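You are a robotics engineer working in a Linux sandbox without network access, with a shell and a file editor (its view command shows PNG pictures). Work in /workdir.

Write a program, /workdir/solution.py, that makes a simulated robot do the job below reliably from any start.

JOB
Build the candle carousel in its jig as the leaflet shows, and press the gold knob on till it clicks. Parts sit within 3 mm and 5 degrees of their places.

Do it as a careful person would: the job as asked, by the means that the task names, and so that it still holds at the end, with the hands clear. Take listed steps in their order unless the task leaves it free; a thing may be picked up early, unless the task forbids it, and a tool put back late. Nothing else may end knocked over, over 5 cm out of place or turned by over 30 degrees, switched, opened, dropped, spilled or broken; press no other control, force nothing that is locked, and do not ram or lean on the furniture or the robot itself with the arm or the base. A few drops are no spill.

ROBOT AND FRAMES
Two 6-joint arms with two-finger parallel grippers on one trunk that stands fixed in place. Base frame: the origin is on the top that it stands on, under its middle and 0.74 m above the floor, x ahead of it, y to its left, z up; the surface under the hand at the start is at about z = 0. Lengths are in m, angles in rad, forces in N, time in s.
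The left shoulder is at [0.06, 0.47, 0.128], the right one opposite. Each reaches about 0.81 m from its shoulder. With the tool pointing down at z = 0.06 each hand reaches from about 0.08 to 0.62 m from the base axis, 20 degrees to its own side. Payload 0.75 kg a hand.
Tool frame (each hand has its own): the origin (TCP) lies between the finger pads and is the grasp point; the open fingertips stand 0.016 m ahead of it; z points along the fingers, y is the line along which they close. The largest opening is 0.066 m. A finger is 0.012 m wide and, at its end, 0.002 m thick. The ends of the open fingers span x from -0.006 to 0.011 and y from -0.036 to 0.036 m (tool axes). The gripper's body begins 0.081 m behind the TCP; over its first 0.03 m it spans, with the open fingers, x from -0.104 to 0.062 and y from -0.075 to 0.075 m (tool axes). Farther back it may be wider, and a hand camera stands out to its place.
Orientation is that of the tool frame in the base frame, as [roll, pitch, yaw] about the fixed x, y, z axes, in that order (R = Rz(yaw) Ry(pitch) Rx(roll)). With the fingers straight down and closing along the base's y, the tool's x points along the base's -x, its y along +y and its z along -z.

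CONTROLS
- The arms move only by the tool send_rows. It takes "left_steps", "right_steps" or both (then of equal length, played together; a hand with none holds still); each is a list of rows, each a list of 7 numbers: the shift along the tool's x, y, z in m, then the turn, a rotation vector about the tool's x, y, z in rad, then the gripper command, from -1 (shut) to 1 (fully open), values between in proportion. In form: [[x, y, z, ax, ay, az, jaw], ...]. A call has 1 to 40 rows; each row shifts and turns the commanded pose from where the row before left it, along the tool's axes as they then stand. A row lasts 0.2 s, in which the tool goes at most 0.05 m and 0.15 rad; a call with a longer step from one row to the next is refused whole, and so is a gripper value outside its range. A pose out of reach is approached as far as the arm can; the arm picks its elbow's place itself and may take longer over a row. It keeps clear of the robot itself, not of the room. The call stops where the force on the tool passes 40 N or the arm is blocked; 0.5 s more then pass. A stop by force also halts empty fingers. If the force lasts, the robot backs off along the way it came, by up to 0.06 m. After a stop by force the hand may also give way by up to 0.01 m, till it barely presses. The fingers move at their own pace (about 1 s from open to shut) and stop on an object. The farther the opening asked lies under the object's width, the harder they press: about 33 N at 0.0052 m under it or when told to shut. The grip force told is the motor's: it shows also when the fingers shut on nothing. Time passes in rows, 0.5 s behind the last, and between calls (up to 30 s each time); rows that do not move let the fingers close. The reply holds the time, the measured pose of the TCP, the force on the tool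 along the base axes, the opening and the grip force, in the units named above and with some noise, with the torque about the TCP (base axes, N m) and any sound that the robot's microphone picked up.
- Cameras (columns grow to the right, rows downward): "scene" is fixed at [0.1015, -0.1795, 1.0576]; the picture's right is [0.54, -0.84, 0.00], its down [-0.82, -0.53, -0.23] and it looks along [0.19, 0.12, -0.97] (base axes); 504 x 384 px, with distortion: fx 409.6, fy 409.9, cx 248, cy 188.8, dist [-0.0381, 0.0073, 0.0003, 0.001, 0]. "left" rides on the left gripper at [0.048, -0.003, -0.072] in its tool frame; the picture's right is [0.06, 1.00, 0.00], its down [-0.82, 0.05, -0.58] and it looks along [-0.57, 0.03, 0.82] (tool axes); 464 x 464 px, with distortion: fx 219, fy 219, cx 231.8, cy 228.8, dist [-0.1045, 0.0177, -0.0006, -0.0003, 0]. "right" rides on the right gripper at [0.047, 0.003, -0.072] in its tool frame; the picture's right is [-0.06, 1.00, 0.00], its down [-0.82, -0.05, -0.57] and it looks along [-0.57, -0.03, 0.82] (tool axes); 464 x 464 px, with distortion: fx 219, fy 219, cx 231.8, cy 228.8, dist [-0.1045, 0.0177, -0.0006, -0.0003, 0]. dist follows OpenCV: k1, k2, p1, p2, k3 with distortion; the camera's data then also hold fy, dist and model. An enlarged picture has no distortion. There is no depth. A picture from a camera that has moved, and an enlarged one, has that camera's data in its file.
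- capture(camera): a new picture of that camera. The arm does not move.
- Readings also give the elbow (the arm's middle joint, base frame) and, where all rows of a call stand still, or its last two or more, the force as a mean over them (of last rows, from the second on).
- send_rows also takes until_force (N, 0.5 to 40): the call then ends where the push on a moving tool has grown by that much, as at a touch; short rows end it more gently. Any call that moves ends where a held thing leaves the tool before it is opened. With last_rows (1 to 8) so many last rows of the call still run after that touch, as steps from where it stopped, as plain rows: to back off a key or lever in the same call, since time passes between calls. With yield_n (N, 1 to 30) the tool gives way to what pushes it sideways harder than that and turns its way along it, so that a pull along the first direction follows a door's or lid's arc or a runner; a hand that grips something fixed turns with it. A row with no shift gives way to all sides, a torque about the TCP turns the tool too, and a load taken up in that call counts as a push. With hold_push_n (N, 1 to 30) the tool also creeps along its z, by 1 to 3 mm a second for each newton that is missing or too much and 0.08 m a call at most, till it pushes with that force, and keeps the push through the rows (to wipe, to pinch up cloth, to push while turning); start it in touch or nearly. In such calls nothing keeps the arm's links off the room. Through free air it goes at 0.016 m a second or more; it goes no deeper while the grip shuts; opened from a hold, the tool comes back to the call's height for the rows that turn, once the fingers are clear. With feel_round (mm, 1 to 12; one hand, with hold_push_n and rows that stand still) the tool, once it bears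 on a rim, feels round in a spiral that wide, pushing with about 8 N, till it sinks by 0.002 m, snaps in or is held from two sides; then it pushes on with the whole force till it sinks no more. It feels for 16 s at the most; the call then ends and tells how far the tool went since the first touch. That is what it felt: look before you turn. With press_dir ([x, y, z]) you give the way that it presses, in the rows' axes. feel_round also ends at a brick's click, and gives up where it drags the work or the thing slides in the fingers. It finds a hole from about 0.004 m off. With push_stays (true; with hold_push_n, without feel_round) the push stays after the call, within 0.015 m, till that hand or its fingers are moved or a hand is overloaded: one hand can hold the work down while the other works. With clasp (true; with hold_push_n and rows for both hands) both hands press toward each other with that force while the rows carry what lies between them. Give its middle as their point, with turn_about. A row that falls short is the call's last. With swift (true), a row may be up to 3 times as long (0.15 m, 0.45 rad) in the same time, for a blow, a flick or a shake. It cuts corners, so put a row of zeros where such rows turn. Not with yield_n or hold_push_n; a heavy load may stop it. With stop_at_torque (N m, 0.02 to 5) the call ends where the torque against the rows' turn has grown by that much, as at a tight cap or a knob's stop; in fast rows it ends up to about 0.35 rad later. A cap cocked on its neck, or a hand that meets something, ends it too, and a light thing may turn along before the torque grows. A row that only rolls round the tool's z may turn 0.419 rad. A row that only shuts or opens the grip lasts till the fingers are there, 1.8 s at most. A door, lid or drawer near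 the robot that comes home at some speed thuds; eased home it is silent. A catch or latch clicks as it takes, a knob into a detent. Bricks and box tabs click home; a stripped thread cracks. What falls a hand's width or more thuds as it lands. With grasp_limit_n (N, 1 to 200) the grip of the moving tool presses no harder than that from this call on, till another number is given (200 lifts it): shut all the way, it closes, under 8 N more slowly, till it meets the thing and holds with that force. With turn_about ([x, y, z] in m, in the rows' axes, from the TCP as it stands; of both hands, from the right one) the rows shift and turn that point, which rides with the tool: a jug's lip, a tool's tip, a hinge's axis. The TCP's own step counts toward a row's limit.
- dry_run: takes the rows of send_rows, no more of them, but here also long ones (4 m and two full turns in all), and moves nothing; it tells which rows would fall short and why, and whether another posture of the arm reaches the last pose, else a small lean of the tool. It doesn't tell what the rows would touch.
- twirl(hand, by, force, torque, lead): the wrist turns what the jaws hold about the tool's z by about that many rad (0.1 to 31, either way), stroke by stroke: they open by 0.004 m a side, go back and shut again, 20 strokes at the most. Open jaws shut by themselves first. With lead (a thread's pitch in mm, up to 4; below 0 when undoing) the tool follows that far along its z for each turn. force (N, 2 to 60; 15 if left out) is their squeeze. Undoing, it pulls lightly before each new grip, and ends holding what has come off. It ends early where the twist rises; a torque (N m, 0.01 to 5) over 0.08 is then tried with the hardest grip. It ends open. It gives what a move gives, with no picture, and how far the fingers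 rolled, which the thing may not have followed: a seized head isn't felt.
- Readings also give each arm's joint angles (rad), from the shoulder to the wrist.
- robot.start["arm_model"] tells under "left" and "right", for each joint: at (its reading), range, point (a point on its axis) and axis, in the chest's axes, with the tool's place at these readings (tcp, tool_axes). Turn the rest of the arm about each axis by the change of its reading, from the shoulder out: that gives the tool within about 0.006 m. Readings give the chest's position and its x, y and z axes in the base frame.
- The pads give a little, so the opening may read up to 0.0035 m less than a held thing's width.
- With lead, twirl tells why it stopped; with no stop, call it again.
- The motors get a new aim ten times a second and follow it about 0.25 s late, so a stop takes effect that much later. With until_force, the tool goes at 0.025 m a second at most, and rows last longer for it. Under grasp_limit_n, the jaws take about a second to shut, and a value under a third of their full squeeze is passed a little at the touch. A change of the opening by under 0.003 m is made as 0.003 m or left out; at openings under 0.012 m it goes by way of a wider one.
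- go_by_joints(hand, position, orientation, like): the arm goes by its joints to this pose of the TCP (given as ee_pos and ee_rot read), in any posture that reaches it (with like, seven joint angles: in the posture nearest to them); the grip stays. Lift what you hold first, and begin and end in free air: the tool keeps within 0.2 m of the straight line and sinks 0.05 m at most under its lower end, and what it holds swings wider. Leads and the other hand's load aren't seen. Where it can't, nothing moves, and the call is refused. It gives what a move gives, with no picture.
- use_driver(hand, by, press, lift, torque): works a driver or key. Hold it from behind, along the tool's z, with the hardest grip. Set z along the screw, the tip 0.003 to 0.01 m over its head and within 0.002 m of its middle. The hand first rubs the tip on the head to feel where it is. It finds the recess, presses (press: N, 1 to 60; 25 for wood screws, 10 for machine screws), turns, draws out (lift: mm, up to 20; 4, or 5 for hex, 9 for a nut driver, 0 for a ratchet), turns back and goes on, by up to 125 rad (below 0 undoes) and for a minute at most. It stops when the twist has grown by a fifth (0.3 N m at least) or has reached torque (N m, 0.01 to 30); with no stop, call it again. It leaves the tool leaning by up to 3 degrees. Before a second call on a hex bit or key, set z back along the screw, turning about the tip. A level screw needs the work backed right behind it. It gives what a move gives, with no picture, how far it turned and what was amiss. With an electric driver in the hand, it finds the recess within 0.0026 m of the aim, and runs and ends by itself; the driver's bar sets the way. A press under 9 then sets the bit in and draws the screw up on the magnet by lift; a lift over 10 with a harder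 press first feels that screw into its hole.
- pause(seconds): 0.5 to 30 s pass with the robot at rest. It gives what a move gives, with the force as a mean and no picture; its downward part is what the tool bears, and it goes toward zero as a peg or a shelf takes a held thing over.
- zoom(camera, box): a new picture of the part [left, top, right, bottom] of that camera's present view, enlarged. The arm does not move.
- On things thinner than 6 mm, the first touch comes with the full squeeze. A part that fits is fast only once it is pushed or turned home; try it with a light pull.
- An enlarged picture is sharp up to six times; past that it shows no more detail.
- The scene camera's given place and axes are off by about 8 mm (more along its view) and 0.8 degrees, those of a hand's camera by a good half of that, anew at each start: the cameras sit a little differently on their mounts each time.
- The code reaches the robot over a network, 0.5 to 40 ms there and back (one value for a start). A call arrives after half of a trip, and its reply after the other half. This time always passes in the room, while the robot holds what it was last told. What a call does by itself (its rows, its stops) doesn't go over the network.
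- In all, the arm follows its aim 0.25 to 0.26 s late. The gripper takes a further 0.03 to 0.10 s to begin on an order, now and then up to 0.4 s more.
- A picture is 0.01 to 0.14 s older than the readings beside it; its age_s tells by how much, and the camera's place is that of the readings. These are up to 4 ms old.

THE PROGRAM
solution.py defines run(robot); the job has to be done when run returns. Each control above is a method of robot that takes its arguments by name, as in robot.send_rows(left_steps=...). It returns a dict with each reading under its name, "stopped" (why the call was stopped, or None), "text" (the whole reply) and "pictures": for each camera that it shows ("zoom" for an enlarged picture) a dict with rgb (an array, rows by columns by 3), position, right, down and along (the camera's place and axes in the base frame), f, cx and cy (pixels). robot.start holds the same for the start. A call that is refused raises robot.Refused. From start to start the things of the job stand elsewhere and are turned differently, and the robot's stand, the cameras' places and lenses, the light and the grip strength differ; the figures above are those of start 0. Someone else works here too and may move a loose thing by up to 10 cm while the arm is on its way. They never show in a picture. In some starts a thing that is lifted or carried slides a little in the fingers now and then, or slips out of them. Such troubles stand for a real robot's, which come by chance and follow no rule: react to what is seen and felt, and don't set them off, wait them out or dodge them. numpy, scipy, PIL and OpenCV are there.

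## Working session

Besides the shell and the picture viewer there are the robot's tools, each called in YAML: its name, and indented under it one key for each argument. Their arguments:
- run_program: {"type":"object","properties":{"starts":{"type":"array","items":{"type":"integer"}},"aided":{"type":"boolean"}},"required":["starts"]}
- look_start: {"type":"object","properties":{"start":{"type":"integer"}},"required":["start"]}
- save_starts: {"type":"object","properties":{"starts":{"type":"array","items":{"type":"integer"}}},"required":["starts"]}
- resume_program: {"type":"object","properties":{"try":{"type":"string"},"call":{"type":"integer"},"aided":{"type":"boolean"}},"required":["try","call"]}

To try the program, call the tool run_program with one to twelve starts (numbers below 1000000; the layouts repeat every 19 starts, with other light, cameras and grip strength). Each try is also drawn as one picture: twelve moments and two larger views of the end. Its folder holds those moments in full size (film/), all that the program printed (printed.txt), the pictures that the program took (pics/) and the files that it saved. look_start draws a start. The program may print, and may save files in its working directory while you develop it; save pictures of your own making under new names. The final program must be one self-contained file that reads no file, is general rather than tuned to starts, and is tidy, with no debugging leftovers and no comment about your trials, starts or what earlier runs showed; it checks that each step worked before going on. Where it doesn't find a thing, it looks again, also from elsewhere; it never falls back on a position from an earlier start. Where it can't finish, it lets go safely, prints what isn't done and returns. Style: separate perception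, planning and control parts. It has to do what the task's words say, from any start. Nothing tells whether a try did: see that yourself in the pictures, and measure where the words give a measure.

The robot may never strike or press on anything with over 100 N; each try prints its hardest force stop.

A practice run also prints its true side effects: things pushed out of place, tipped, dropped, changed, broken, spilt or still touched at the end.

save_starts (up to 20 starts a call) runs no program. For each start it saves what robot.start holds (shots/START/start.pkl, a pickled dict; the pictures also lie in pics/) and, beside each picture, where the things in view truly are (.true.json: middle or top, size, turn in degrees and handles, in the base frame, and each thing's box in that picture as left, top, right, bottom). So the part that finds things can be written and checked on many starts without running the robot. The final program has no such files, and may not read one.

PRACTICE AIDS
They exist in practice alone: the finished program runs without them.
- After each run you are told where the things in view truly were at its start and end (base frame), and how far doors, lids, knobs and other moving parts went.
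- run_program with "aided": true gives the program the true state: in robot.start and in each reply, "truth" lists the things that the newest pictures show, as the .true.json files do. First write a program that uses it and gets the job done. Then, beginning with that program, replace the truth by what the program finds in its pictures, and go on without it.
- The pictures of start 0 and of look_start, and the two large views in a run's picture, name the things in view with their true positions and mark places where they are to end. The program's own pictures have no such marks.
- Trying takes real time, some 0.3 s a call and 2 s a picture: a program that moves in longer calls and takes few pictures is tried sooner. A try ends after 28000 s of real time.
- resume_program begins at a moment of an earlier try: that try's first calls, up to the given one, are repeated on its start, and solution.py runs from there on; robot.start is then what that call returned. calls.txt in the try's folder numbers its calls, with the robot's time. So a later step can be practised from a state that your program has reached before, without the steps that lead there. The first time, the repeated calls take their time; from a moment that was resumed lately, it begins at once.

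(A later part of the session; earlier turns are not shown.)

```bash
cd /workdir && cat src/j_fit.py
```

```text
# ======================================================================================
# Assembly: watching a part closely
# ======================================================================================

IN_HAND = doubt(4, (0.6, 3, 0.6))    # in the tool's axes: a held part can turn only about the pads
SET_DOWN = doubt(3, (3, 3, 5))
SEATED = {TURNTABLE: doubt((0.4, 0.4, 0.3), (0.3, 0.3, 5)), PILLAR: doubt(0.3, 0.15)}


def squared(kind, in_hand):
    """A part's pose in the tool frame, turned so that its sides lie flat against the pads."""
    across = in_hand[1, :3]
    flat = unit(across * ((0, 1, 0) if kind is BAR else (1, 1, 0)))
    rot = in_hand[:3, :3] @ swing(flat, across)
    return frame(rot, PAD - rot @ apply(inverse(in_hand), PAD))


def slips(part, tool, angles):
    """Poses that a held part takes if it turns about the pads by those angles and slides down between them."""
    pad = apply(tool, PAD)
    drops = np.arange(-4 * MM, part.heights[1] - pad[2] + 9 * MM, MM)
    return (frames(turn(np.outer(angles, tool[:3, 1]))[:, None], pad - np.outer(drops, UP)) @ shifted(part.pose, -pad)).reshape(-1, 4, 4)


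class Glance:
    """Pictures of one part from one hand or both. At a seat, the cameras' places and what
    carries the seat are fitted along with the part."""

    def __init__(self, bench, part, hands, seat):
        self.bench, self.part, kind = bench, part, part.kind
        lenses = {hand: hand.lens() for hand in hands if hand}
        self.wide, self.close = [bench.view(hand, lens) for hand, lens in lenses.items()], []
        sights = [(foot + 5 * MM * UP, min(kind.radius, 0.02 if kind is BAR else 0.03) + 0.02) for foot in kind.feet]
        for hand, lens in lenses.items():
            whole = [(kind.centre, kind.size)] if kind.height > 0.05 and hand is not hands[0] else []
            self.close += [bench.view(hand, lens, apply(part.pose, point), radius) for point, radius in sights + whole]
        self.doubts, self.expected, self.anchors = {}, {}, []
        if seat and not isinstance(seat, Spot):
            self.anchors = [bench.base]
            for lens in lenses.values():
                self.doubts[lens], self.expected[lens] = LENS_DOUBT, lens.pose
            for carrier in bench.seated(TURNTABLE) + bench.seated(PILLAR):
                if carrier in seat.carriers or (kind is BAR and carrier.kind is TURNTABLE):
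                    self.doubts[carrier] = SEATED[carrier.kind]
                    self.expected[carrier] = carrier.seat.pose_for(carrier.kind, carrier.pose)

    def likeliest(self, groups, count):
        """The poses, out of groups of similar ones, that the pictures speak for most."""
        part = self.part
        scene = [thing for thing in self.bench.things if thing is not part]
        scores = [likelihoods(self.wide, Part(part.kind, typical), poses, scene, 2.0) for typical, poses in groups]
        poses = np.vstack([poses for _, poses in groups])
        return [poses[k] for k in itertools.islice(peaks(part.kind, poses, np.concatenate(scores), 4 * MM), count)]

    def fit(self, starts, doubts, expect=lambda pose: pose):
        """Fits the part from each of the starting poses, and keeps the best fit."""
        part, things, doubts = self.part, self.bench.things, {self.part: doubts, **self.doubts}

        def fitting():
            expected = {part: expect(part.pose), **self.expected}
            fit(self.wide, things, doubts, (10, 6, 4), self.anchors, expected)
            fit(self.wide + self.close, things, doubts, (6, 4, 3, 2), self.anchors, expected)

        best_fit(part, starts, doubts, fitting)
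        self.bench.reseat()


def apart(kind, one, other):
    """How far the ends of a part are from each other in two poses."""
    points = np.array([*kind.feet, kind.height * UP])
    return norm(apply(one, points) - apply(other, points)).max()


class Watcher:
    """Finds exactly where a part is before it is gripped, while it is held and once it is let go."""

    def __init__(self, bench):
        self.bench = bench

    def inspect(self, hand, part, reach):
        """Fits a loose part, which may be off by the reach, in the hand's pictures."""
        bench, kind, lens, before = self.bench, part.kind, hand.lens(), Part(part.kind, part.pose)
        views = [bench.view(hand, lens), bench.view(hand, lens, part.middle, kind.size + reach)]
        scene, doubts = [thing for thing in bench.things if thing is not part], {part: resting_doubt(part)}

        def fitting():
            fit(views[:1], bench.things, doubts, (6, 4), expected={part: before.pose})
            fit(views, bench.things, doubts, (6, 4, 3, 2), expected={part: before.pose})

        best_fit(part, [best_place(views[1], kind, [before.pose], scene, reach)[0]], doubts, fitting)
        if part.support < WELL_SEEN:
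            best_fit(part, [part.pose, before.pose], doubts, fitting)
        if part.support < SEEN or norm(part.middle - before.middle) > reach + 8 * MM * (part.support > WELL_SEEN):
            part.pose = before.pose
            raise Trouble(f"the {kind.name} isn't where it was")

    def watch(self, hand, seat=None, helper=None):
        """Finds how the held part sits in the fingers, where it may have slid or turned."""
        part, kind = hand.held, hand.held.kind
        for _ in range(2):
            tool = hand.tool
            before = part.pose = tool @ hand.in_hand
            glance, doubts = Glance(self.bench, part, [hand, helper], seat), firmness(IN_HAND, tool[:3, :3])
            if hand.empty:
                raise Trouble(f"the {kind.name} has slipped out")

            def expect(pose):
                return tool @ squared(kind, inverse(tool) @ pose)

            slid = glance.likeliest([(before, slips(part, tool, np.arange(-12, 13, 1.5) * DEG))], 1)
            glance.fit([before] + [pose for pose in slid if apart(kind, pose, before) > 3.5 * MM], doubts, expect)
            if part.support < WELL_SEEN:
                groups = [slips(Part(kind, before), tool, (angle + np.arange(-4.5, 5, 3)) * DEG) for angle in range(-96, 97, 12)]
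                slid = glance.likeliest([(poses[len(poses) // 2 + 4], poses) for poses in groups], 3)
                glance.fit([part.pose] + slid, doubts, expect)
            if part.support > SEEN:
                hand.in_hand = inverse(tool) @ part.pose
                if apart(kind, part.pose, before) < 8 * MM:
                    break
        if part.support < SEEN:
            part.pose = tool @ hand.in_hand
            raise Trouble(f"the {kind.name} can't be made out in the fingers")

    def confirm(self, part, hands, seat):
        """Checks that a part that has been let go is where it belongs."""
        glance, kind, before = Glance(self.bench, part, hands, seat), part.kind, part.pose
        risen = glance.likeliest([(before, raised(before, np.arange(-3, 15) * MM))], 1)
        glance.fit([before] + [pose for pose in risen if apart(kind, pose, before) > 3.5 * MM], SET_DOWN)
        if isinstance(seat, Spot) and part.support > SEEN and lean_of(inverse(seat.pose) @ part.pose) < 8 * DEG:
            part.pose = shifted(seat.pose_for(kind, part.pose), (part.point(0) - seat.pose[:3, 3]) * (1, 1, 0))
        elif part.support > SEEN and seat.holds(part):
            part.pose, part.seat = seat.pose_for(kind, part.pose), seat
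        else:
            raise Trouble(f"the {kind.name} doesn't sit right")

    def post_helper(self, hand, seat):
        """Puts the other hand where its camera sees the seat's mouth from the side; None if it can't."""
        bench, helper, kind = self.bench, self.bench.other(hand), hand.held.kind
        target = apply(seat.pose, seat.gates[-1, 0] * UP)
        own = unit((hand.arm.lens(hand.joints)[:3, 3] - target)[:2])
        around = np.array([(9, 0, 5), (-9, 0, 5), (0, 9, 5), (0, -9, 5), (0, 0, 25), (0, 0, 45)]) * MM
        points = target + ((kind.feet @ seat.pose[:3, :3].T)[:, None] + around).reshape(-1, 3)

        def merit(joints):
            eyes = helper.arm.lens(joints)[:, :3, 3]
            across = np.abs(unit((eyes - target)[:, :2]) @ (own[1], -own[0]))
            return (3 * bench.visibility(helper, joints, points).mean(1) + across - 5 * norm(eyes - target)
                    - unit(eyes - target)[:, 2] - 0.15 * norm((joints - helper.joints) * LEVERS))

        helper.asked_opening = FULL_OPENING
        for joints in bench.viewpoints(helper, target, (0.14, 0.4), (8, 45), merit, gap=0.04)[:3]:
            corners = bench.route(helper, joints)
            if corners is not None:
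                helper.travel(corners)
                return helper
        return None


# ======================================================================================
# Assembly: taking one part to its seat
# ======================================================================================

RUN_UP = 14 * MM
HARDEST_PRESS = 30    # N


class Fitter:
    """Picks parts up and sets them into their seats, checking each move by eye."""

    def __init__(self, bench):
        self.bench, self.watcher = bench, Watcher(bench)
        self.planner = Planner(bench, least_gap=MM, least_slack=-0.1)

    def make(self, move):
        """Carries out a move; if placing fails with the part still in hand, it is begun once more."""
        hand, part, seat = move.hand, move.part, move.seat
        self.grasp(hand, part, move.tool, move.opening)
        if not seat.engages(part):
            self.lift(hand, part.heights[0] + lift_of(part.kind))
        try:
            self.place(hand, seat)
        except Trouble:
            if not hand.holds():
                raise
            self.back_out(hand, seat)
            self.place(hand, seat)

    def grasp(self, hand, part, tool, opening):
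        """Grips a loose part. The first look is from above its top, as it may have been moved."""
        bench, kind, planned, inspect = self.bench, part.kind, part.pose, self.watcher.inspect

        def goal():
            return part.aligned(planned) @ inverse(planned) @ tool

        hand.asked_opening = opening
        rise = max(part.heights[1] + 25 * MM - backed(tool, APPROACH)[2, 3], 25 * MM)
        bench.go(hand, hand.arm.joints(raised(backed(tool, APPROACH), rise)))
        inspect(hand, part, 12 * MM)
        hand.line(backed(goal(), APPROACH))
        approach = Approach(hand, goal(), -RUN_UP * tool[:3, 2])
        inspect(hand, part, 6 * MM)
        for _ in range(2):
            approach.run(backed(goal(), 18 * MM))
        inspect(hand, part, 4 * MM)
        for _ in range(4):
            arrived = approach.run(goal())
            miss = np.abs(apply(inverse(goal()) @ hand.tool, PAD) - PAD)
            if not arrived or (miss < np.array([1.5, 1.0, 1.5]) * MM).all():
                break
        if norm(miss) > 4 * MM:
            raise Trouble(f"the fingers don't get round the {kind.name}")
        hand.relax()
        hand.grip(0.0)
        if not kind.least_width - 3.5 * MM < hand.opening < kind.width + 1.5 * MM:
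            hand.grip(opening)
            raise Trouble(f"the grip on the {kind.name} is wrong")
        hand.held, hand.in_hand = part, inverse(hand.tool) @ part.pose
        bench.vacate(part)

    def lift(self, hand, level):
        """Raises the held part straight up till it is seen to hang above the level, clear of all else."""
        part = hand.held
        for _ in range(5):
            tools = raised(hand.tool, max(level - part.heights[0], 0) + np.arange(16) * 8 * MM)
            joints = hand.arm.joints(tools)
            clear = self.bench.room(hand, other_arm=False).gaps(joints)[:, 0]
            hand.line(tools[(np.minimum(clear, 6 * MM) - (slack(joints) < -0.1)).argmax()], 8 * MM)
            self.watcher.watch(hand)
            if part.heights[0] > level - 8 * MM:
                return
        raise Trouble(f"the {part.kind.name} doesn't come clear")

    def holding(self, hand, seat, height):
        """The tool pose that holds the part in line with its seat at a height over it."""
        return seat.pose_for(hand.held.kind, hand.tool @ hand.in_hand, height) @ inverse(hand.in_hand)

    def over(self, hand, seat):
        """The merit of the best way to seat the held part, and the tool pose in which it waits for that."""
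        kind = hand.held.kind
        merit, tool = self.planner.placing(self.planner.room(hand, kind, EXIT_SLACK), kind, seat, inverse(hand.in_hand))
        return merit, raised(tool, seat.mouth + hover_of(kind))

    def carry(self, hand, seat):
        merit, tool = self.over(hand, seat)
        if merit == -np.inf:
            raise Trouble(f"the {hand.held.kind.name} can't be seated with this grip")
        self.bench.go(hand, hand.arm.joints(tool))
        hand.held.pose = hand.tool @ hand.in_hand

    def place(self, hand, seat):
        """Carries the held part to its seat, lowers it in, lets go and checks that it sits."""
        part, helper = hand.held, None
        if not seat.engages(part):
            self.carry(hand, seat)
        if isinstance(seat, Spot):
            self.watcher.watch(hand)
            self.set_down(hand, seat)
        else:
            helper = self.watcher.post_helper(hand, seat)
            self.lower(hand, seat, helper)
        self.release(hand)
        self.watcher.confirm(part, [hand, helper], seat)

    def set_down(self, hand, spot):
        approach = Approach(hand, self.holding(hand, spot, spot.mouth), RUN_UP * UP)
        approach.run(self.holding(hand, spot, spot.mouth))
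        approach.go_on(self.holding(hand, spot, -MM))
        hand.held.pose = hand.tool @ hand.in_hand

    def release(self, hand):
        """Opens the fingers as far as there is room for, and draws the hand back."""
        kind, slacks = hand.held.kind, np.linspace(EXIT_SLACK, ENTRY_SLACK + 2 * MM, 5)
        joints = hand.arm.joints(backed(hand.tool, APPROACH * np.array([0, 0.3, 0.6, 1])))
        clear = [min(self.planner.room(hand, kind, beside).gaps(joints)[:, 0].min(), beside) for beside in slacks]
        hand.relax()
        hand.grip(kind.width + 2 * slacks[np.argmax(clear)])
        hand.held = None
        hand.line(backed(hand.tool, APPROACH), 6 * MM)

    def lower(self, hand, seat, helper):
        """Lines the part up just above each gate, lowers it through and pushes it home. What is
        done next depends on where the part is seen to be."""
        part, lined, stuck, misses = hand.held, None, False, 0
        self.watcher.watch(hand, seat, helper)
        approach = Approach(hand, self.holding(hand, seat, seat.mouth), RUN_UP * UP)
        while misses < 10:
            self.check_room(hand, seat)
            beside, height = seat.offset(part)
            ahead = [gate for gate in seat.gates if height > gate[0] - 1.5 * MM or beside > 4 * MM]
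            if not ahead and not stuck:
                if self.push_home(hand, seat, helper, approach):
                    return
                stuck, misses = True, misses + 2
                continue
            gate, play = ahead[0] if ahead else seat.gates[-1]
            above = self.holding(hand, seat, gate + 3 * MM)
            if lined == gate and beside < play * (1 + misses / 4):
                approach.go_on(self.holding(hand, seat, max(gate - 4 * MM, 0)))
                lined, misses = None, misses + (gate == seat.gates[-1, 0])
            elif approach.runs and lined is None and height > gate + 1.5 * MM and gate < seat.mouth:
                approach.go_on(above)
                lined = gate
            else:
                approach.settle(above, apply(hand.in_hand, part.kind.feet), 0.7 * play)
                lined, stuck, misses = gate, False, misses + (lined == gate)
            self.watcher.watch(hand, seat, helper)
        raise Trouble(f"the {part.kind.name} doesn't go in")

    def check_room(self, hand, seat):
        """A part that has slid or turned in the fingers may leave the hand no room at the seat."""
        joints = hand.arm.joints(np.array([self.holding(hand, seat, height) for height in (0, seat.mouth)]))
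        if self.planner.room(hand, hand.held.kind, 0).gaps(joints).min() < -MM or slack(joints).min() < -0.15:
            raise Trouble(f"the {hand.held.kind.name} has shifted too far in the fingers")

    def push_home(self, hand, seat, helper, approach):
        """Lowers the part the rest of the way, and tells whether it got there."""
        part, self.bench.link.heard = hand.held, ""
        for _ in range(2):
            grip = hand.in_hand
            approach.go_on(self.holding(hand, seat, 0.0))
            self.watcher.watch(hand, seat, helper)
            if seat.offset(part)[1] < 1.2 * MM or apart(part.kind, grip, hand.in_hand) < 1.5 * MM:
                break
        if part.kind is KNOB:
            return self.press(hand, seat, helper, approach)
        for _ in range(2):
            if seat.offset(part)[1] < 1.2 * MM or approach.load() > 9:
                break
            approach.push(self.holding(hand, seat, 0.0), 3)
            self.watcher.watch(hand, seat, helper)
        return seat.offset(part)[1] < 1.5 * MM

    def press(self, hand, seat, helper, approach):
        """Presses the knob straight down, harder and harder, till it snaps on."""
        goal, link = self.holding(hand, seat, 0.0), self.bench.link
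        for _ in range(25):
            if link.snapped() or approach.load() > HARDEST_PRESS:
                break
            approach.push(goal, 2.5)
        pressed = approach.load() > HARDEST_PRESS
        hand.relax()
        self.watcher.watch(hand, seat, helper)
        return link.snapped() or (pressed and seat.offset(hand.held)[1] < MM)

    def back_out(self, hand, seat=None):
        """Takes the held part up and away from what it may be touching."""
        part = hand.held
        part.pose = hand.tool @ hand.in_hand
        near = seat and seat.offset(part)[0] < 0.03
        self.lift(hand, max(seat.pose[2, 3] + seat.mouth + 0.02 if near else 0, part.heights[0] + 0.01))

    def put_away(self, hand):
        """Sets the held part down on the table and lets go; standing and well clear of all else, if that can be done."""
        kind = hand.held.kind
        for margin, lean in itertools.product((8 * MM, 0), (*kind.rests, lean_of(hand.tool @ hand.in_hand))):
            spots = self.bench.free_spots(kind, lean, margin)
            merits = {spot: self.over(hand, spot)[0] for spot in spots[::len(spots) // 30 + 1]}
            if max(merits.values(), default=-np.inf) > -np.inf:
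                spot = max(merits, key=merits.get)
                self.carry(hand, spot)
                self.set_down(hand, spot)
                return self.release(hand)
        raise Trouble(f"there is no place to set the {kind.name} down")

    def withdraw(self, hand):
        """Takes an empty hand out from among things: back along its fingers or upward, whichever is clearer."""
        room, steps = self.bench.room(hand), np.arange(6) * 0.01
        ways = [hand.arm.joints(tools) for tools in (backed(hand.tool, steps), raised(hand.tool, steps))]
        clear = [room.gaps(way).min(1) - (slack(way) < -0.1) for way in ways]
        if clear[0][0] < 0.04:
            hand.follow(ways[np.argmax([each.min() + each.mean() for each in clear])][1:])

    def clear(self, hand, seat=None):
        """Frees a hand after a mishap: sets down what it still holds, and draws it back."""
        for step in (functools.partial(self.back_out, seat=seat), *[self.put_away] * 3, self.release):
            with contextlib.suppress(Trouble):
                if hand.holds():
                    step(hand)
        self.withdraw(hand)
```

```bash
cd /workdir && cat src/h_bench.py src/i_scout.py
```

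```text
# ======================================================================================
# The bench: what stands where, and how the hands get about and look at it
# ======================================================================================

LENS_DOUBT = doubt(1.2, 0.3)
MIDDLE = np.array([0.33, 0.0, 0.0])
BASE_CORNERS = np.array([(x, y, BASE_TOP) for x, y in CUP_PLACES]) * MM


class Bench:
    def __init__(self, robot):
        self.link = Link(robot)
        self.hands = [Hand(self.link, side) for side in SHOULDERS]
        self.calibration = Calibration({hand.side: hand.arm for hand in self.hands})
        self.base, self.things, self.calibrated, self.surveyed = None, [Part(FAR_END, frame())], False, False
        self.bare = np.zeros(table_grid(PITCH).shape[:2], bool)    # where the table is known to be bare

    def other(self, hand):
        return self.hands[hand is self.hands[0]]

    def all(self, kind):
        return [thing for thing in self.things if thing.kind is kind]

    def seated(self, kind):
        return [part for part in self.all(kind) if part.seat]

    def parts(self):
        return [thing for thing in self.things if thing.kind in KIT]

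    def loose(self, kind):
        return [part for part in self.all(kind) if not part.seat]

    def reseat(self):
        """Lets the snowmen follow the turntable, which spins freely."""
        for part in self.seated(SNOWMAN):
            part.pose = part.seat.pose_for(SNOWMAN, part.pose)

    def fixtures(self):
        """The room taken up by what doesn't move."""
        return Bulk.of([(POLE, frame()), *((TURRET, hand.arm.root) for hand in self.hands),
                        *((thing.kind.bulk, thing.pose) for thing in self.all(LEAFLET))])

    def room(self, hand, bulk=None, without=(), other_arm=True):
        """The room for one hand, among all things but those left out."""
        other = self.other(hand)
        pieces = [(BOUNDS, frame()), (POLE, frame()), (TURRET, other.arm.root)]
        pieces += [(thing.kind.bulk, thing.pose) for thing in self.things if thing not in (*without, hand.held)]
        if other_arm:
            fore, tool = other.arm.links(other.joints)
            pieces += [(other.bulk(), tool), (FOREARM_BULK, fore)]
        tall = not self.surveyed or any(part is not hand.held for part in self.loose(TURNTABLE))
        return Room(hand.arm, bulk or hand.bulk(), Bulk.of(pieces), 0.205 if tall else 0.085)

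    def route(self, hand, joints):
        """A clear path for a hand as things stand; or None."""
        if not hand.aim_known:
            hand.jump(hand.joints)
        room = self.room(hand)
        alone = self.room(hand, other_arm=False).gaps(joints[None])[0, 0]
        return room.route(hand.joints, joints) if room.gaps(joints[None])[0, 0] >= min(alone, 0.03) else None

    def go(self, hand, joints):
        """Takes a hand to a posture by a clear path; the other hand makes way if it has to."""
        if norm((joints - hand.joints) * LEVERS) < 0.01:
            return
        corners, other = self.route(hand, joints), self.other(hand)
        if corners is None and norm((other.joints - other.arm.parked()) * LEVERS) > 0.03:
            self.park(other)
            corners = self.route(hand, joints)
        if corners is None:
            raise Trouble(f"no clear way for the {hand.side} arm")
        hand.travel(corners)

    def park(self, hand):
        if norm((hand.joints - hand.arm.parked()) * LEVERS) > 0.03:
            corners = self.route(hand, hand.arm.parked())
            if corners is None:
                raise Trouble(f"no clear way back for the {hand.side} arm")
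            hand.travel(corners)

    def view(self, hand, lens, around=None, radius=None):
        view = hand.view(lens, around, radius)
        view.riders += self.other(hand).bodies()
        return view

    def viewpoints(self, hand, target, distances, slopes, merit, gap=0.025):
        """Clear postures for a look at the target, those with the most merit first."""
        joints = viewpoints(hand.arm, target, distances, slopes)
        room = self.room(hand, other_arm=self.other(hand).held is not None)
        joints = joints[(room.gaps(joints) > (gap, room.floor - 0.02)).all(1)]
        return joints[np.argsort(-merit(joints))] if len(joints) else joints

    def visibility(self, hand, joints, points):
        """For postures and points: whether the hand's camera shows the point with nothing known in the way."""
        scene = [thing for thing in self.things if not any(thing is each.held for each in self.hands)]
        if self.other(hand).held:
            scene += self.other(hand).bodies()
        seen, eyes = hand.shows(joints, points), hand.arm.lens(joints)[:, :3, 3]
        for point, column in zip(points, seen.T):
            if column.any():
                column[column] = cast(scene, point, unit(eyes[column] - point))[0] > norm(eyes[column] - point)
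        return seen

    def clearing(self):
        """For the table's grid: how far around each place the table is bare."""
        return cv2.distanceTransform(self.bare.astype(np.uint8), cv2.DIST_L2, 5) * np.float32(PITCH)

    def vacate(self, part):
        """Notes that a part has left its place, which is bare now unless a rack or a rest stands there."""
        if part.kind not in (CANDLE, PILLAR, BAR):
            self.bare |= norm((table_grid(PITCH) - part.middle)[..., :2]) < part.kind.radius + 0.02

    def free_spots(self, kind, lean, margin=8 * MM):
        """Places with room for a part that leans so, and with a margin of bare table; those between the arms first."""
        places = np.c_[DICE.uniform(0.14, 0.52, 900), DICE.uniform(-0.4, 0.4, 900), np.zeros(900)]
        poses = frames(about(2, DICE.uniform(-np.pi, np.pi, 900)), places) @ kind.tipped(lean)
        poses = poses[gaps(kind.load, poses, self.room(self.hands[0], other_arm=False).with_turret)[:, 0] > 0.025]
        outline = kind.load.balls[:, :3] @ np.swapaxes(poses[:, :3, :3], 1, 2) + poses[:, None, :3, 3]
        poses = poses[sample(self.clearing(), (outline[..., :2] - np.min(TABLE, 1)) / PITCH).min(1) >= margin]
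        return [Spot(pose) for pose in poses[np.argsort(norm(poses[:, :3, 3] - (0.25, 0, 0)))]]

    def wake(self):
        """Lifts the hands from wherever they stand and parks them."""
        for hand in self.hands:
            inward = unit((SHOULDERS[hand.side] - hand.tool[:3, 3]) * (1, 1, 0))
            hand.send(hand.arm.straight(hand.tool, shifted(hand.tool, 0.07 * (UP + inward)), 0.02))
            hand.jump(hand.arm.parked())

    def meet_base(self, hand):
        """Looks for the base with a hand whose errors aren't known yet."""
        self.calibration.base_sights[hand.side] = []
        aims = [MIDDLE + (0, y, 0) for y in (0, -0.25, 0.25)] + [MIDDLE - (0.15, 0, 0)] * 2
        for aim in [self.base.point(0)] + aims if self.base else aims:
            for _ in range(4):
                self.go(hand, self.fresh_viewpoint(hand, aim, (0.33, 0.45), (45, 75)))
                view = self.view(hand, hand.lens())
                if (aim := green_patch(view)) is None:
                    break
                base = fit_base(view, aim)
                if base.support > 0.55 and hand.shows(hand.joints[None], apply(base.pose, BASE_CORNERS)).all():
                    if self.base is None:
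                        self.base = Part(BASE, base.pose)
                        self.things.append(self.base)
                        self.calibration.place = np.r_[base.pose[:2, 3], yaw_of(base.pose)]
                    apart = yaw_of(self.base.pose) - yaw_of(base.pose)
                    base.pose = base.pose @ standing(0, 0, 0, apart - wrap(apart, np.pi / 2))
                    return self.learn(hand, view.lens, base)
        raise Trouble("the base wasn't found")

    def fresh_viewpoint(self, hand, target, distances, slopes):
        """A viewpoint for a base at the target, in a posture unlike those that it was seen from."""
        known = np.array([sight[0] for sight in self.calibration.base_sights[hand.side]] + [hand.joints])

        def merit(joints):
            novelty = norm((joints[:, None] - known) * (1, 1, 1, 0.8, 1, 0.5)).min(1)
            return (np.minimum(novelty, 0.9) - 3 * norm(hand.arm.tool(joints)[:, :3, 3] - target)
                    + 0.8 * hand.shows(joints, target + 1.3 * BASE_CORNERS).mean(1))

        for more in (0, 0.15, 0.3):
            for joints in self.viewpoints(hand, target, (distances[0], distances[1] + more),
                                          (slopes[0] - 60 * more, slopes[1]), merit):
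                return joints
        raise Trouble(f"the {hand.side} hand finds no viewpoint")

    def learn(self, hand, lens, base):
        self.calibration.saw_base(hand.side, hand.joints, lens, base.pose)
        self.calibration.solve()
        self.base.pose = self.calibration.base

    def study_fingers(self, hand, wide):
        """Finds how the camera sits on the hand from where it shows the fingertips."""
        grip, lens = hand.fingers(), hand.lens()
        wide.lens, wide.riders = lens, []
        doubts = {lens: doubt(6, 0.6)}
        fit([wide], [grip], doubts, (24, 18, 12, 8, 5), [grip])
        close = hand.view(lens, apply(grip.pose, (0, 0, 0.008)), hand.opening / 2 + 0.02)
        close.riders = []
        fit([wide, close], [grip], doubts, (6, 4, 3, 2), [grip])
        if grip.support > 0.55:
            self.calibration.saw_fingers(hand.side, lens, grip.pose)

    def study_base(self, hand):
        """Looks at the base from a new posture. Tells how much better it would fit the pictures
        turned by a quarter, which moves only the holes for the pillars."""
        self.go(hand, self.fresh_viewpoint(hand, self.base.point(0), (0.28, 0.42), (35, 88)))
        lens = hand.lens()
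        views = [self.view(hand, lens)]
        fit(views, self.things, {lens: doubt(8, 2)}, (16, 10, 6, 4), [self.base])
        views.append(self.view(hand, lens, self.base.point(0.02), 0.125))
        fit(views, self.things, {lens: doubt(8, 2)}, (5, 3, 2, 2), [self.base])
        poses = [self.base.pose @ standing(0, 0, 0, yaw) for yaw in (0, np.pi / 2)]
        as_is, turned = (likelihoods(views, Part(BASE, pose), pose[None], [], 1.0, most=2000)[0] for pose in poses)
        if self.base.support > 0.55:
            self.learn(hand, lens, self.base)
        elif len(self.calibration.base_sights[hand.side]) < 3:
            self.meet_base(hand)
            return 0.0
        if len(self.calibration.finger_sights[hand.side]) < 3:
            self.study_fingers(hand, views[0])
        return turned - as_is

    def calibrate(self):
        """Has each hand look at the base, and at its own fingers, in several postures."""
        for_turning = 0.0
        self.wake()
        for hand in self.hands:
            self.meet_base(hand)
            for opening in (0.066, 0.02, 0.04) * 6:
                hand.asked_opening = opening if len(self.calibration.finger_sights[hand.side]) < 3 else FULL_OPENING
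                for_turning += self.study_base(hand)
                if len(self.calibration.base_sights[hand.side]) >= 7:
                    break
            else:
                raise Trouble(f"the {hand.side} hand's camera doesn't show the base well")
            hand.asked_opening = FULL_OPENING
            self.park(hand)
        self.calibration.solve()
        self.base.pose = self.calibration.base @ standing(0, 0, 0, np.pi / 2 * (for_turning > 0))
        self.calibrated = True
# ======================================================================================
# The bench: taking stock of the parts
# ======================================================================================

TILES = [(0, 0, 0.5, 0.5), (0.5, 0, 1, 0.5), (0.25, 0.25, 0.75, 0.75)]    # of a hand's picture, where no finger is


class Stocktaking:
    """Brings the bench's list of things into line with pictures of the table."""

    def __init__(self, bench, wide, close):
        self.bench, self.wide, self.close = bench, wide, close
        self.colours = [Colours(view) for view in wide]

    def take(self):
        """Known parts are checked first. The others are looked for in the seats that are being
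        filled, standing, lying, and at last in any attitude."""
        bench = self.bench
        bench.bare = sum(each.through(each.bare, table_grid(PITCH))[0] for each in self.colours) > 0.7
        self.account([bench.base])
        if bench.all(FAR_END):
            self.find_leaflet()
        for turntable in bench.seated(TURNTABLE):
            self.find_spin(turntable)
        for part in bench.parts():
            self.check(part)
        self.account(bench.all(LEAFLET) + [part for part in bench.parts() if part.credit > SURE])
        for kind in self.short():
            self.search(kind, self.likely(kind, [0], kind.levels))
        self.add_racks()
        if (step := next_step(bench)) and step[0] in self.short():
            self.search(step[0], [raised(seat.pose, seat.mouth * share) for share in (0, 0.5, 1) for seat in step[1]])
        for kind in self.short():
            self.search(kind, self.likely(kind, np.unique(np.abs(kind.lying + np.array([-11, 0, 11]) * DEG)), (0, 0.008, 0.016)))
        for kind in self.short():
            leans = np.arange(0, 130 if kind.lying else 25, 12) * DEG
            self.search(kind, self.likely(kind, leans, np.arange(0, 50, 8) * MM))
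        self.claim_seats()

    def short(self):
        """The kinds of which too few have been found for sure."""
        return [kind for kind in KIT if sum(part.credit > SURE for part in self.bench.all(kind)) < kind.count]

    def account(self, things):
        for each in self.colours:
            each.explain(things)

    def likely(self, kind, leans, levels):
        """The poses that the colours speak for most; those near the base count for more."""
        poses, scores = sightings(self.colours, kind, attitudes_of(kind, leans, levels), self.bench.fixtures())
        scores -= 0.4 * norm(poses[:, :3, 3] - self.bench.base.point(0))
        return [poses[k] for k in itertools.islice(peaks(kind, poses, scores, 0.02), 100)]

    def find_leaflet(self):
        found = [examine(self.wide, LEAFLET, pose, [], 12 * MM) for pose in self.likely(LEAFLET, [0], [0])[:3]]
        if found and max(part.support for part in found) > SEEN:
            self.bench.things.remove(*self.bench.all(FAR_END))
            self.bench.things.append(max(found, key=lambda part: part.support))

    def find_spin(self, turntable):
        """The turntable spins freely, and the snowmen with it."""
        bench, before = self.bench, turntable.pose
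        views = nearest(self.close, turntable)[:8]

        def spun(yaw):
            turntable.pose = before @ standing(0, 0, 0, yaw)
            bench.reseat()
            return sum(likelihoods(views, part, part.pose[None], setting(part, bench.things), 2.0)[0]
                       for part in [turntable, *bench.seated(SNOWMAN)])

        rough = max(np.arange(-60, 60, 6) * DEG, key=spun)
        spun(max(rough + np.arange(-4, 5, 2) * DEG, key=spun))

    def check(self, part):
        """Looks for a known part where it was. A seated one may be hard to see and has the benefit of the doubt."""
        bench = self.bench
        seen = examine(self.close, part.kind, part.pose, [thing for thing in bench.things if thing is not part], 5 * MM)
        bears = any(part in other.seat.carriers for other in bench.parts() if other.seat)
        if not part.seat or (seen.support > WELL_SEEN and not part.seat.holds(seen, lax=2) and not bears):
            part.pose, part.seat = seen.pose, None
        part.support = seen.support + (0.25 if part.seat else 0)
        if part.support < SEEN and (seen.showing > 30 and not bears or not part.seat) or self.sunk(part):
            bench.things.remove(part)

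    def sunk(self, part):
        """Whether a part that seems to have fallen over would lie within the base or a rack."""
        solid = Bulk.of([(thing.kind.bulk, thing.pose) for thing in self.bench.all(BASE) + self.bench.all(RACK)])
        return part.fallen and depth_outside(solid.planes, part.marks).min() < 0

    def search(self, kind, poses):
        """Examines the poses till the kind's count is made up, and keeps the parts that are best borne out."""
        bench = self.bench
        fresh = (guess for guess in map(functools.partial(Part, kind), poses)
                 if not any(part.support > SURE and part.overlaps(guess) for part in bench.all(kind)))
        for number, guess in enumerate(itertools.islice(fresh, kind.count + 12)):
            if number > 2 and kind not in self.short():
                break
            others = [thing for thing in bench.things if thing.kind not in KIT or not thing.overlaps(guess)]
            part = examine(self.close, kind, guess.pose, others, 12 * MM)
            if kind in (CANDLE, PILLAR) and part.fallen and part.support > 0.7 * SEEN:
                end_for_end = examine(self.close, kind, part.pose @ frame(about(1, np.pi), 2 * kind.centre), others, 4 * MM)
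                part = max(part, end_for_end, key=lambda part: part.support)
            rivals = [other for other in bench.parts() if other.overlaps(part)]
            if (part.support > SEEN and not self.sunk(part)
                    and all(other.credit < (SEEN if other.seat else part.credit) for other in rivals)):
                bench.things = [thing for thing in bench.things if thing not in rivals] + [part]
        for part in sorted(bench.all(kind), key=lambda part: -part.credit)[kind.count:]:
            bench.things.remove(part)
        self.account([part for part in bench.all(kind) if part.credit > SURE])

    def add_racks(self):
        """Candles and pillars come in racks, which run from each to its neighbour."""
        bench = self.bench
        for kind in (CANDLE, PILLAR):
            feet = [part.point(0) for part in bench.loose(kind) if part.upright]
            for foot in feet if len(feet) > 1 else ():
                along = sorted(np.array(feet) - foot, key=norm)[1]
                if norm(along) < 0.075 and all(norm(rack.point(0) - foot) > 0.02 for rack in bench.all(RACK)):
                    bench.things.append(Part(RACK, standing(*foot[:2], 0, np.arctan2(along[1], along[0]))))
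        self.account(bench.all(RACK))

    def claim_seats(self):
        """Counts a part as seated that is seen to be so; but for the knob, whose snap has to be heard."""
        while (step := next_step(self.bench)) and step[0] is not KNOB:
            for part, seat in itertools.product(self.bench.loose(step[0]), step[1]):
                if part.support > SURE and seat.holds(part):
                    part.pose, part.seat = seat.pose_for(part.kind, part.pose), seat
                    break
            else:
                return


class Scout:
    """Looks the table over with the hands' cameras and finds where every part is."""

    def __init__(self, bench):
        self.bench, self.wide, self.close = bench, [], []

    def plan_round(self, count, wanted):
        """Postures for each hand that, together, show the wanted places from several sides."""
        bench, hands, postures, seen, ways = self.bench, [], [], [], []
        for hand in bench.hands:
            hand.asked_opening = FULL_OPENING
            joints = np.vstack([bench.viewpoints(hand, wanted, (0.28, 0.48), (45, 90), slack) for _ in range(5)])
            rays = wanted - hand.arm.lens(joints)[:, None, :3, 3]
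            hands, postures = hands + [hand] * len(joints), postures + list(joints)
            seen.append(hand.shows(joints, wanted) * np.clip((SIGHT - 0.05 - norm(rays)) / 0.15, 0, 1))
            ways.append(unit(rays))
        seen, ways, chosen = np.vstack(seen), np.vstack(ways), []
        gains = seen / np.sqrt(seen.sum(0) + 5) / (1 + (norm(wanted - bench.base.point(0)) / 0.45) ** 6)
        for _ in range(count):
            chosen.append(gains.sum(1).argmax())
            gains *= 1 - seen[chosen[-1]] * (0.6 + 0.4 * np.exp(-(norm(ways - ways[chosen[-1]]) / 0.4) ** 2))
        return {hand: [postures[k] for k in chosen if hands[k] is hand] for hand in bench.hands}

    def plan_review(self, hand):
        """Two postures, far apart, that show the carousel from the side."""
        joints = self.bench.viewpoints(hand, self.bench.base.point(0.08), (0.26, 0.36), (20, 36), slack)[:12]
        return list(joints[np.argsort(hand.arm.lens(joints)[:, 0, 3])[[0, -1]]]) if len(joints) else []

    def look_round(self, count):
        """Takes whole and enlarged pictures of what is built, and of what isn't yet known to be bare table."""
        bench = self.bench
        wanted = table_grid(PITCH)[::11, 11:-33:11][bench.clearing()[::11, 11:-33:11] < 0.03]
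        wanted = np.vstack([wanted + 0.005 * UP, wanted + 0.1 * UP])
        wanted = wanted[depth_outside(bench.fixtures().planes, wanted) > 0.02]
        for hand, postures in self.plan_round(count, wanted).items():
            postures += self.plan_review(hand) if bench.seated(TURNTABLE) else []
            while postures:
                corners = bench.route(hand, postures.pop(norm((postures - hand.joints) * LEVERS).argmin()))
                if corners is not None:
                    hand.travel(corners)
                    self.wide.append(view := bench.view(hand, hand.lens()))
                    boxes = (np.array(TILES) * np.tile(view.size, 2)).astype(int).tolist()
                    self.close += [View(bench.link.picture(hand.side, box), view.lens, view.riders) for box in boxes]
            bench.park(hand)

    def survey(self):
        """Finds every part anew, and looks from more places while one is missing or in doubt."""
        bench, self.wide, self.close = self.bench, [], []
        bench.surveyed, bench.bare = False, np.zeros_like(bench.bare)
        for count in (10, 6, 6) if next_step(bench) else (0, 10, 6):
            self.look_round(count)
            stock = Stocktaking(bench, self.wide, self.close)
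            stock.take()
            if not stock.short():
                break
        bench.surveyed = all(len(bench.all(kind)) == kind.count for kind in KIT)
```

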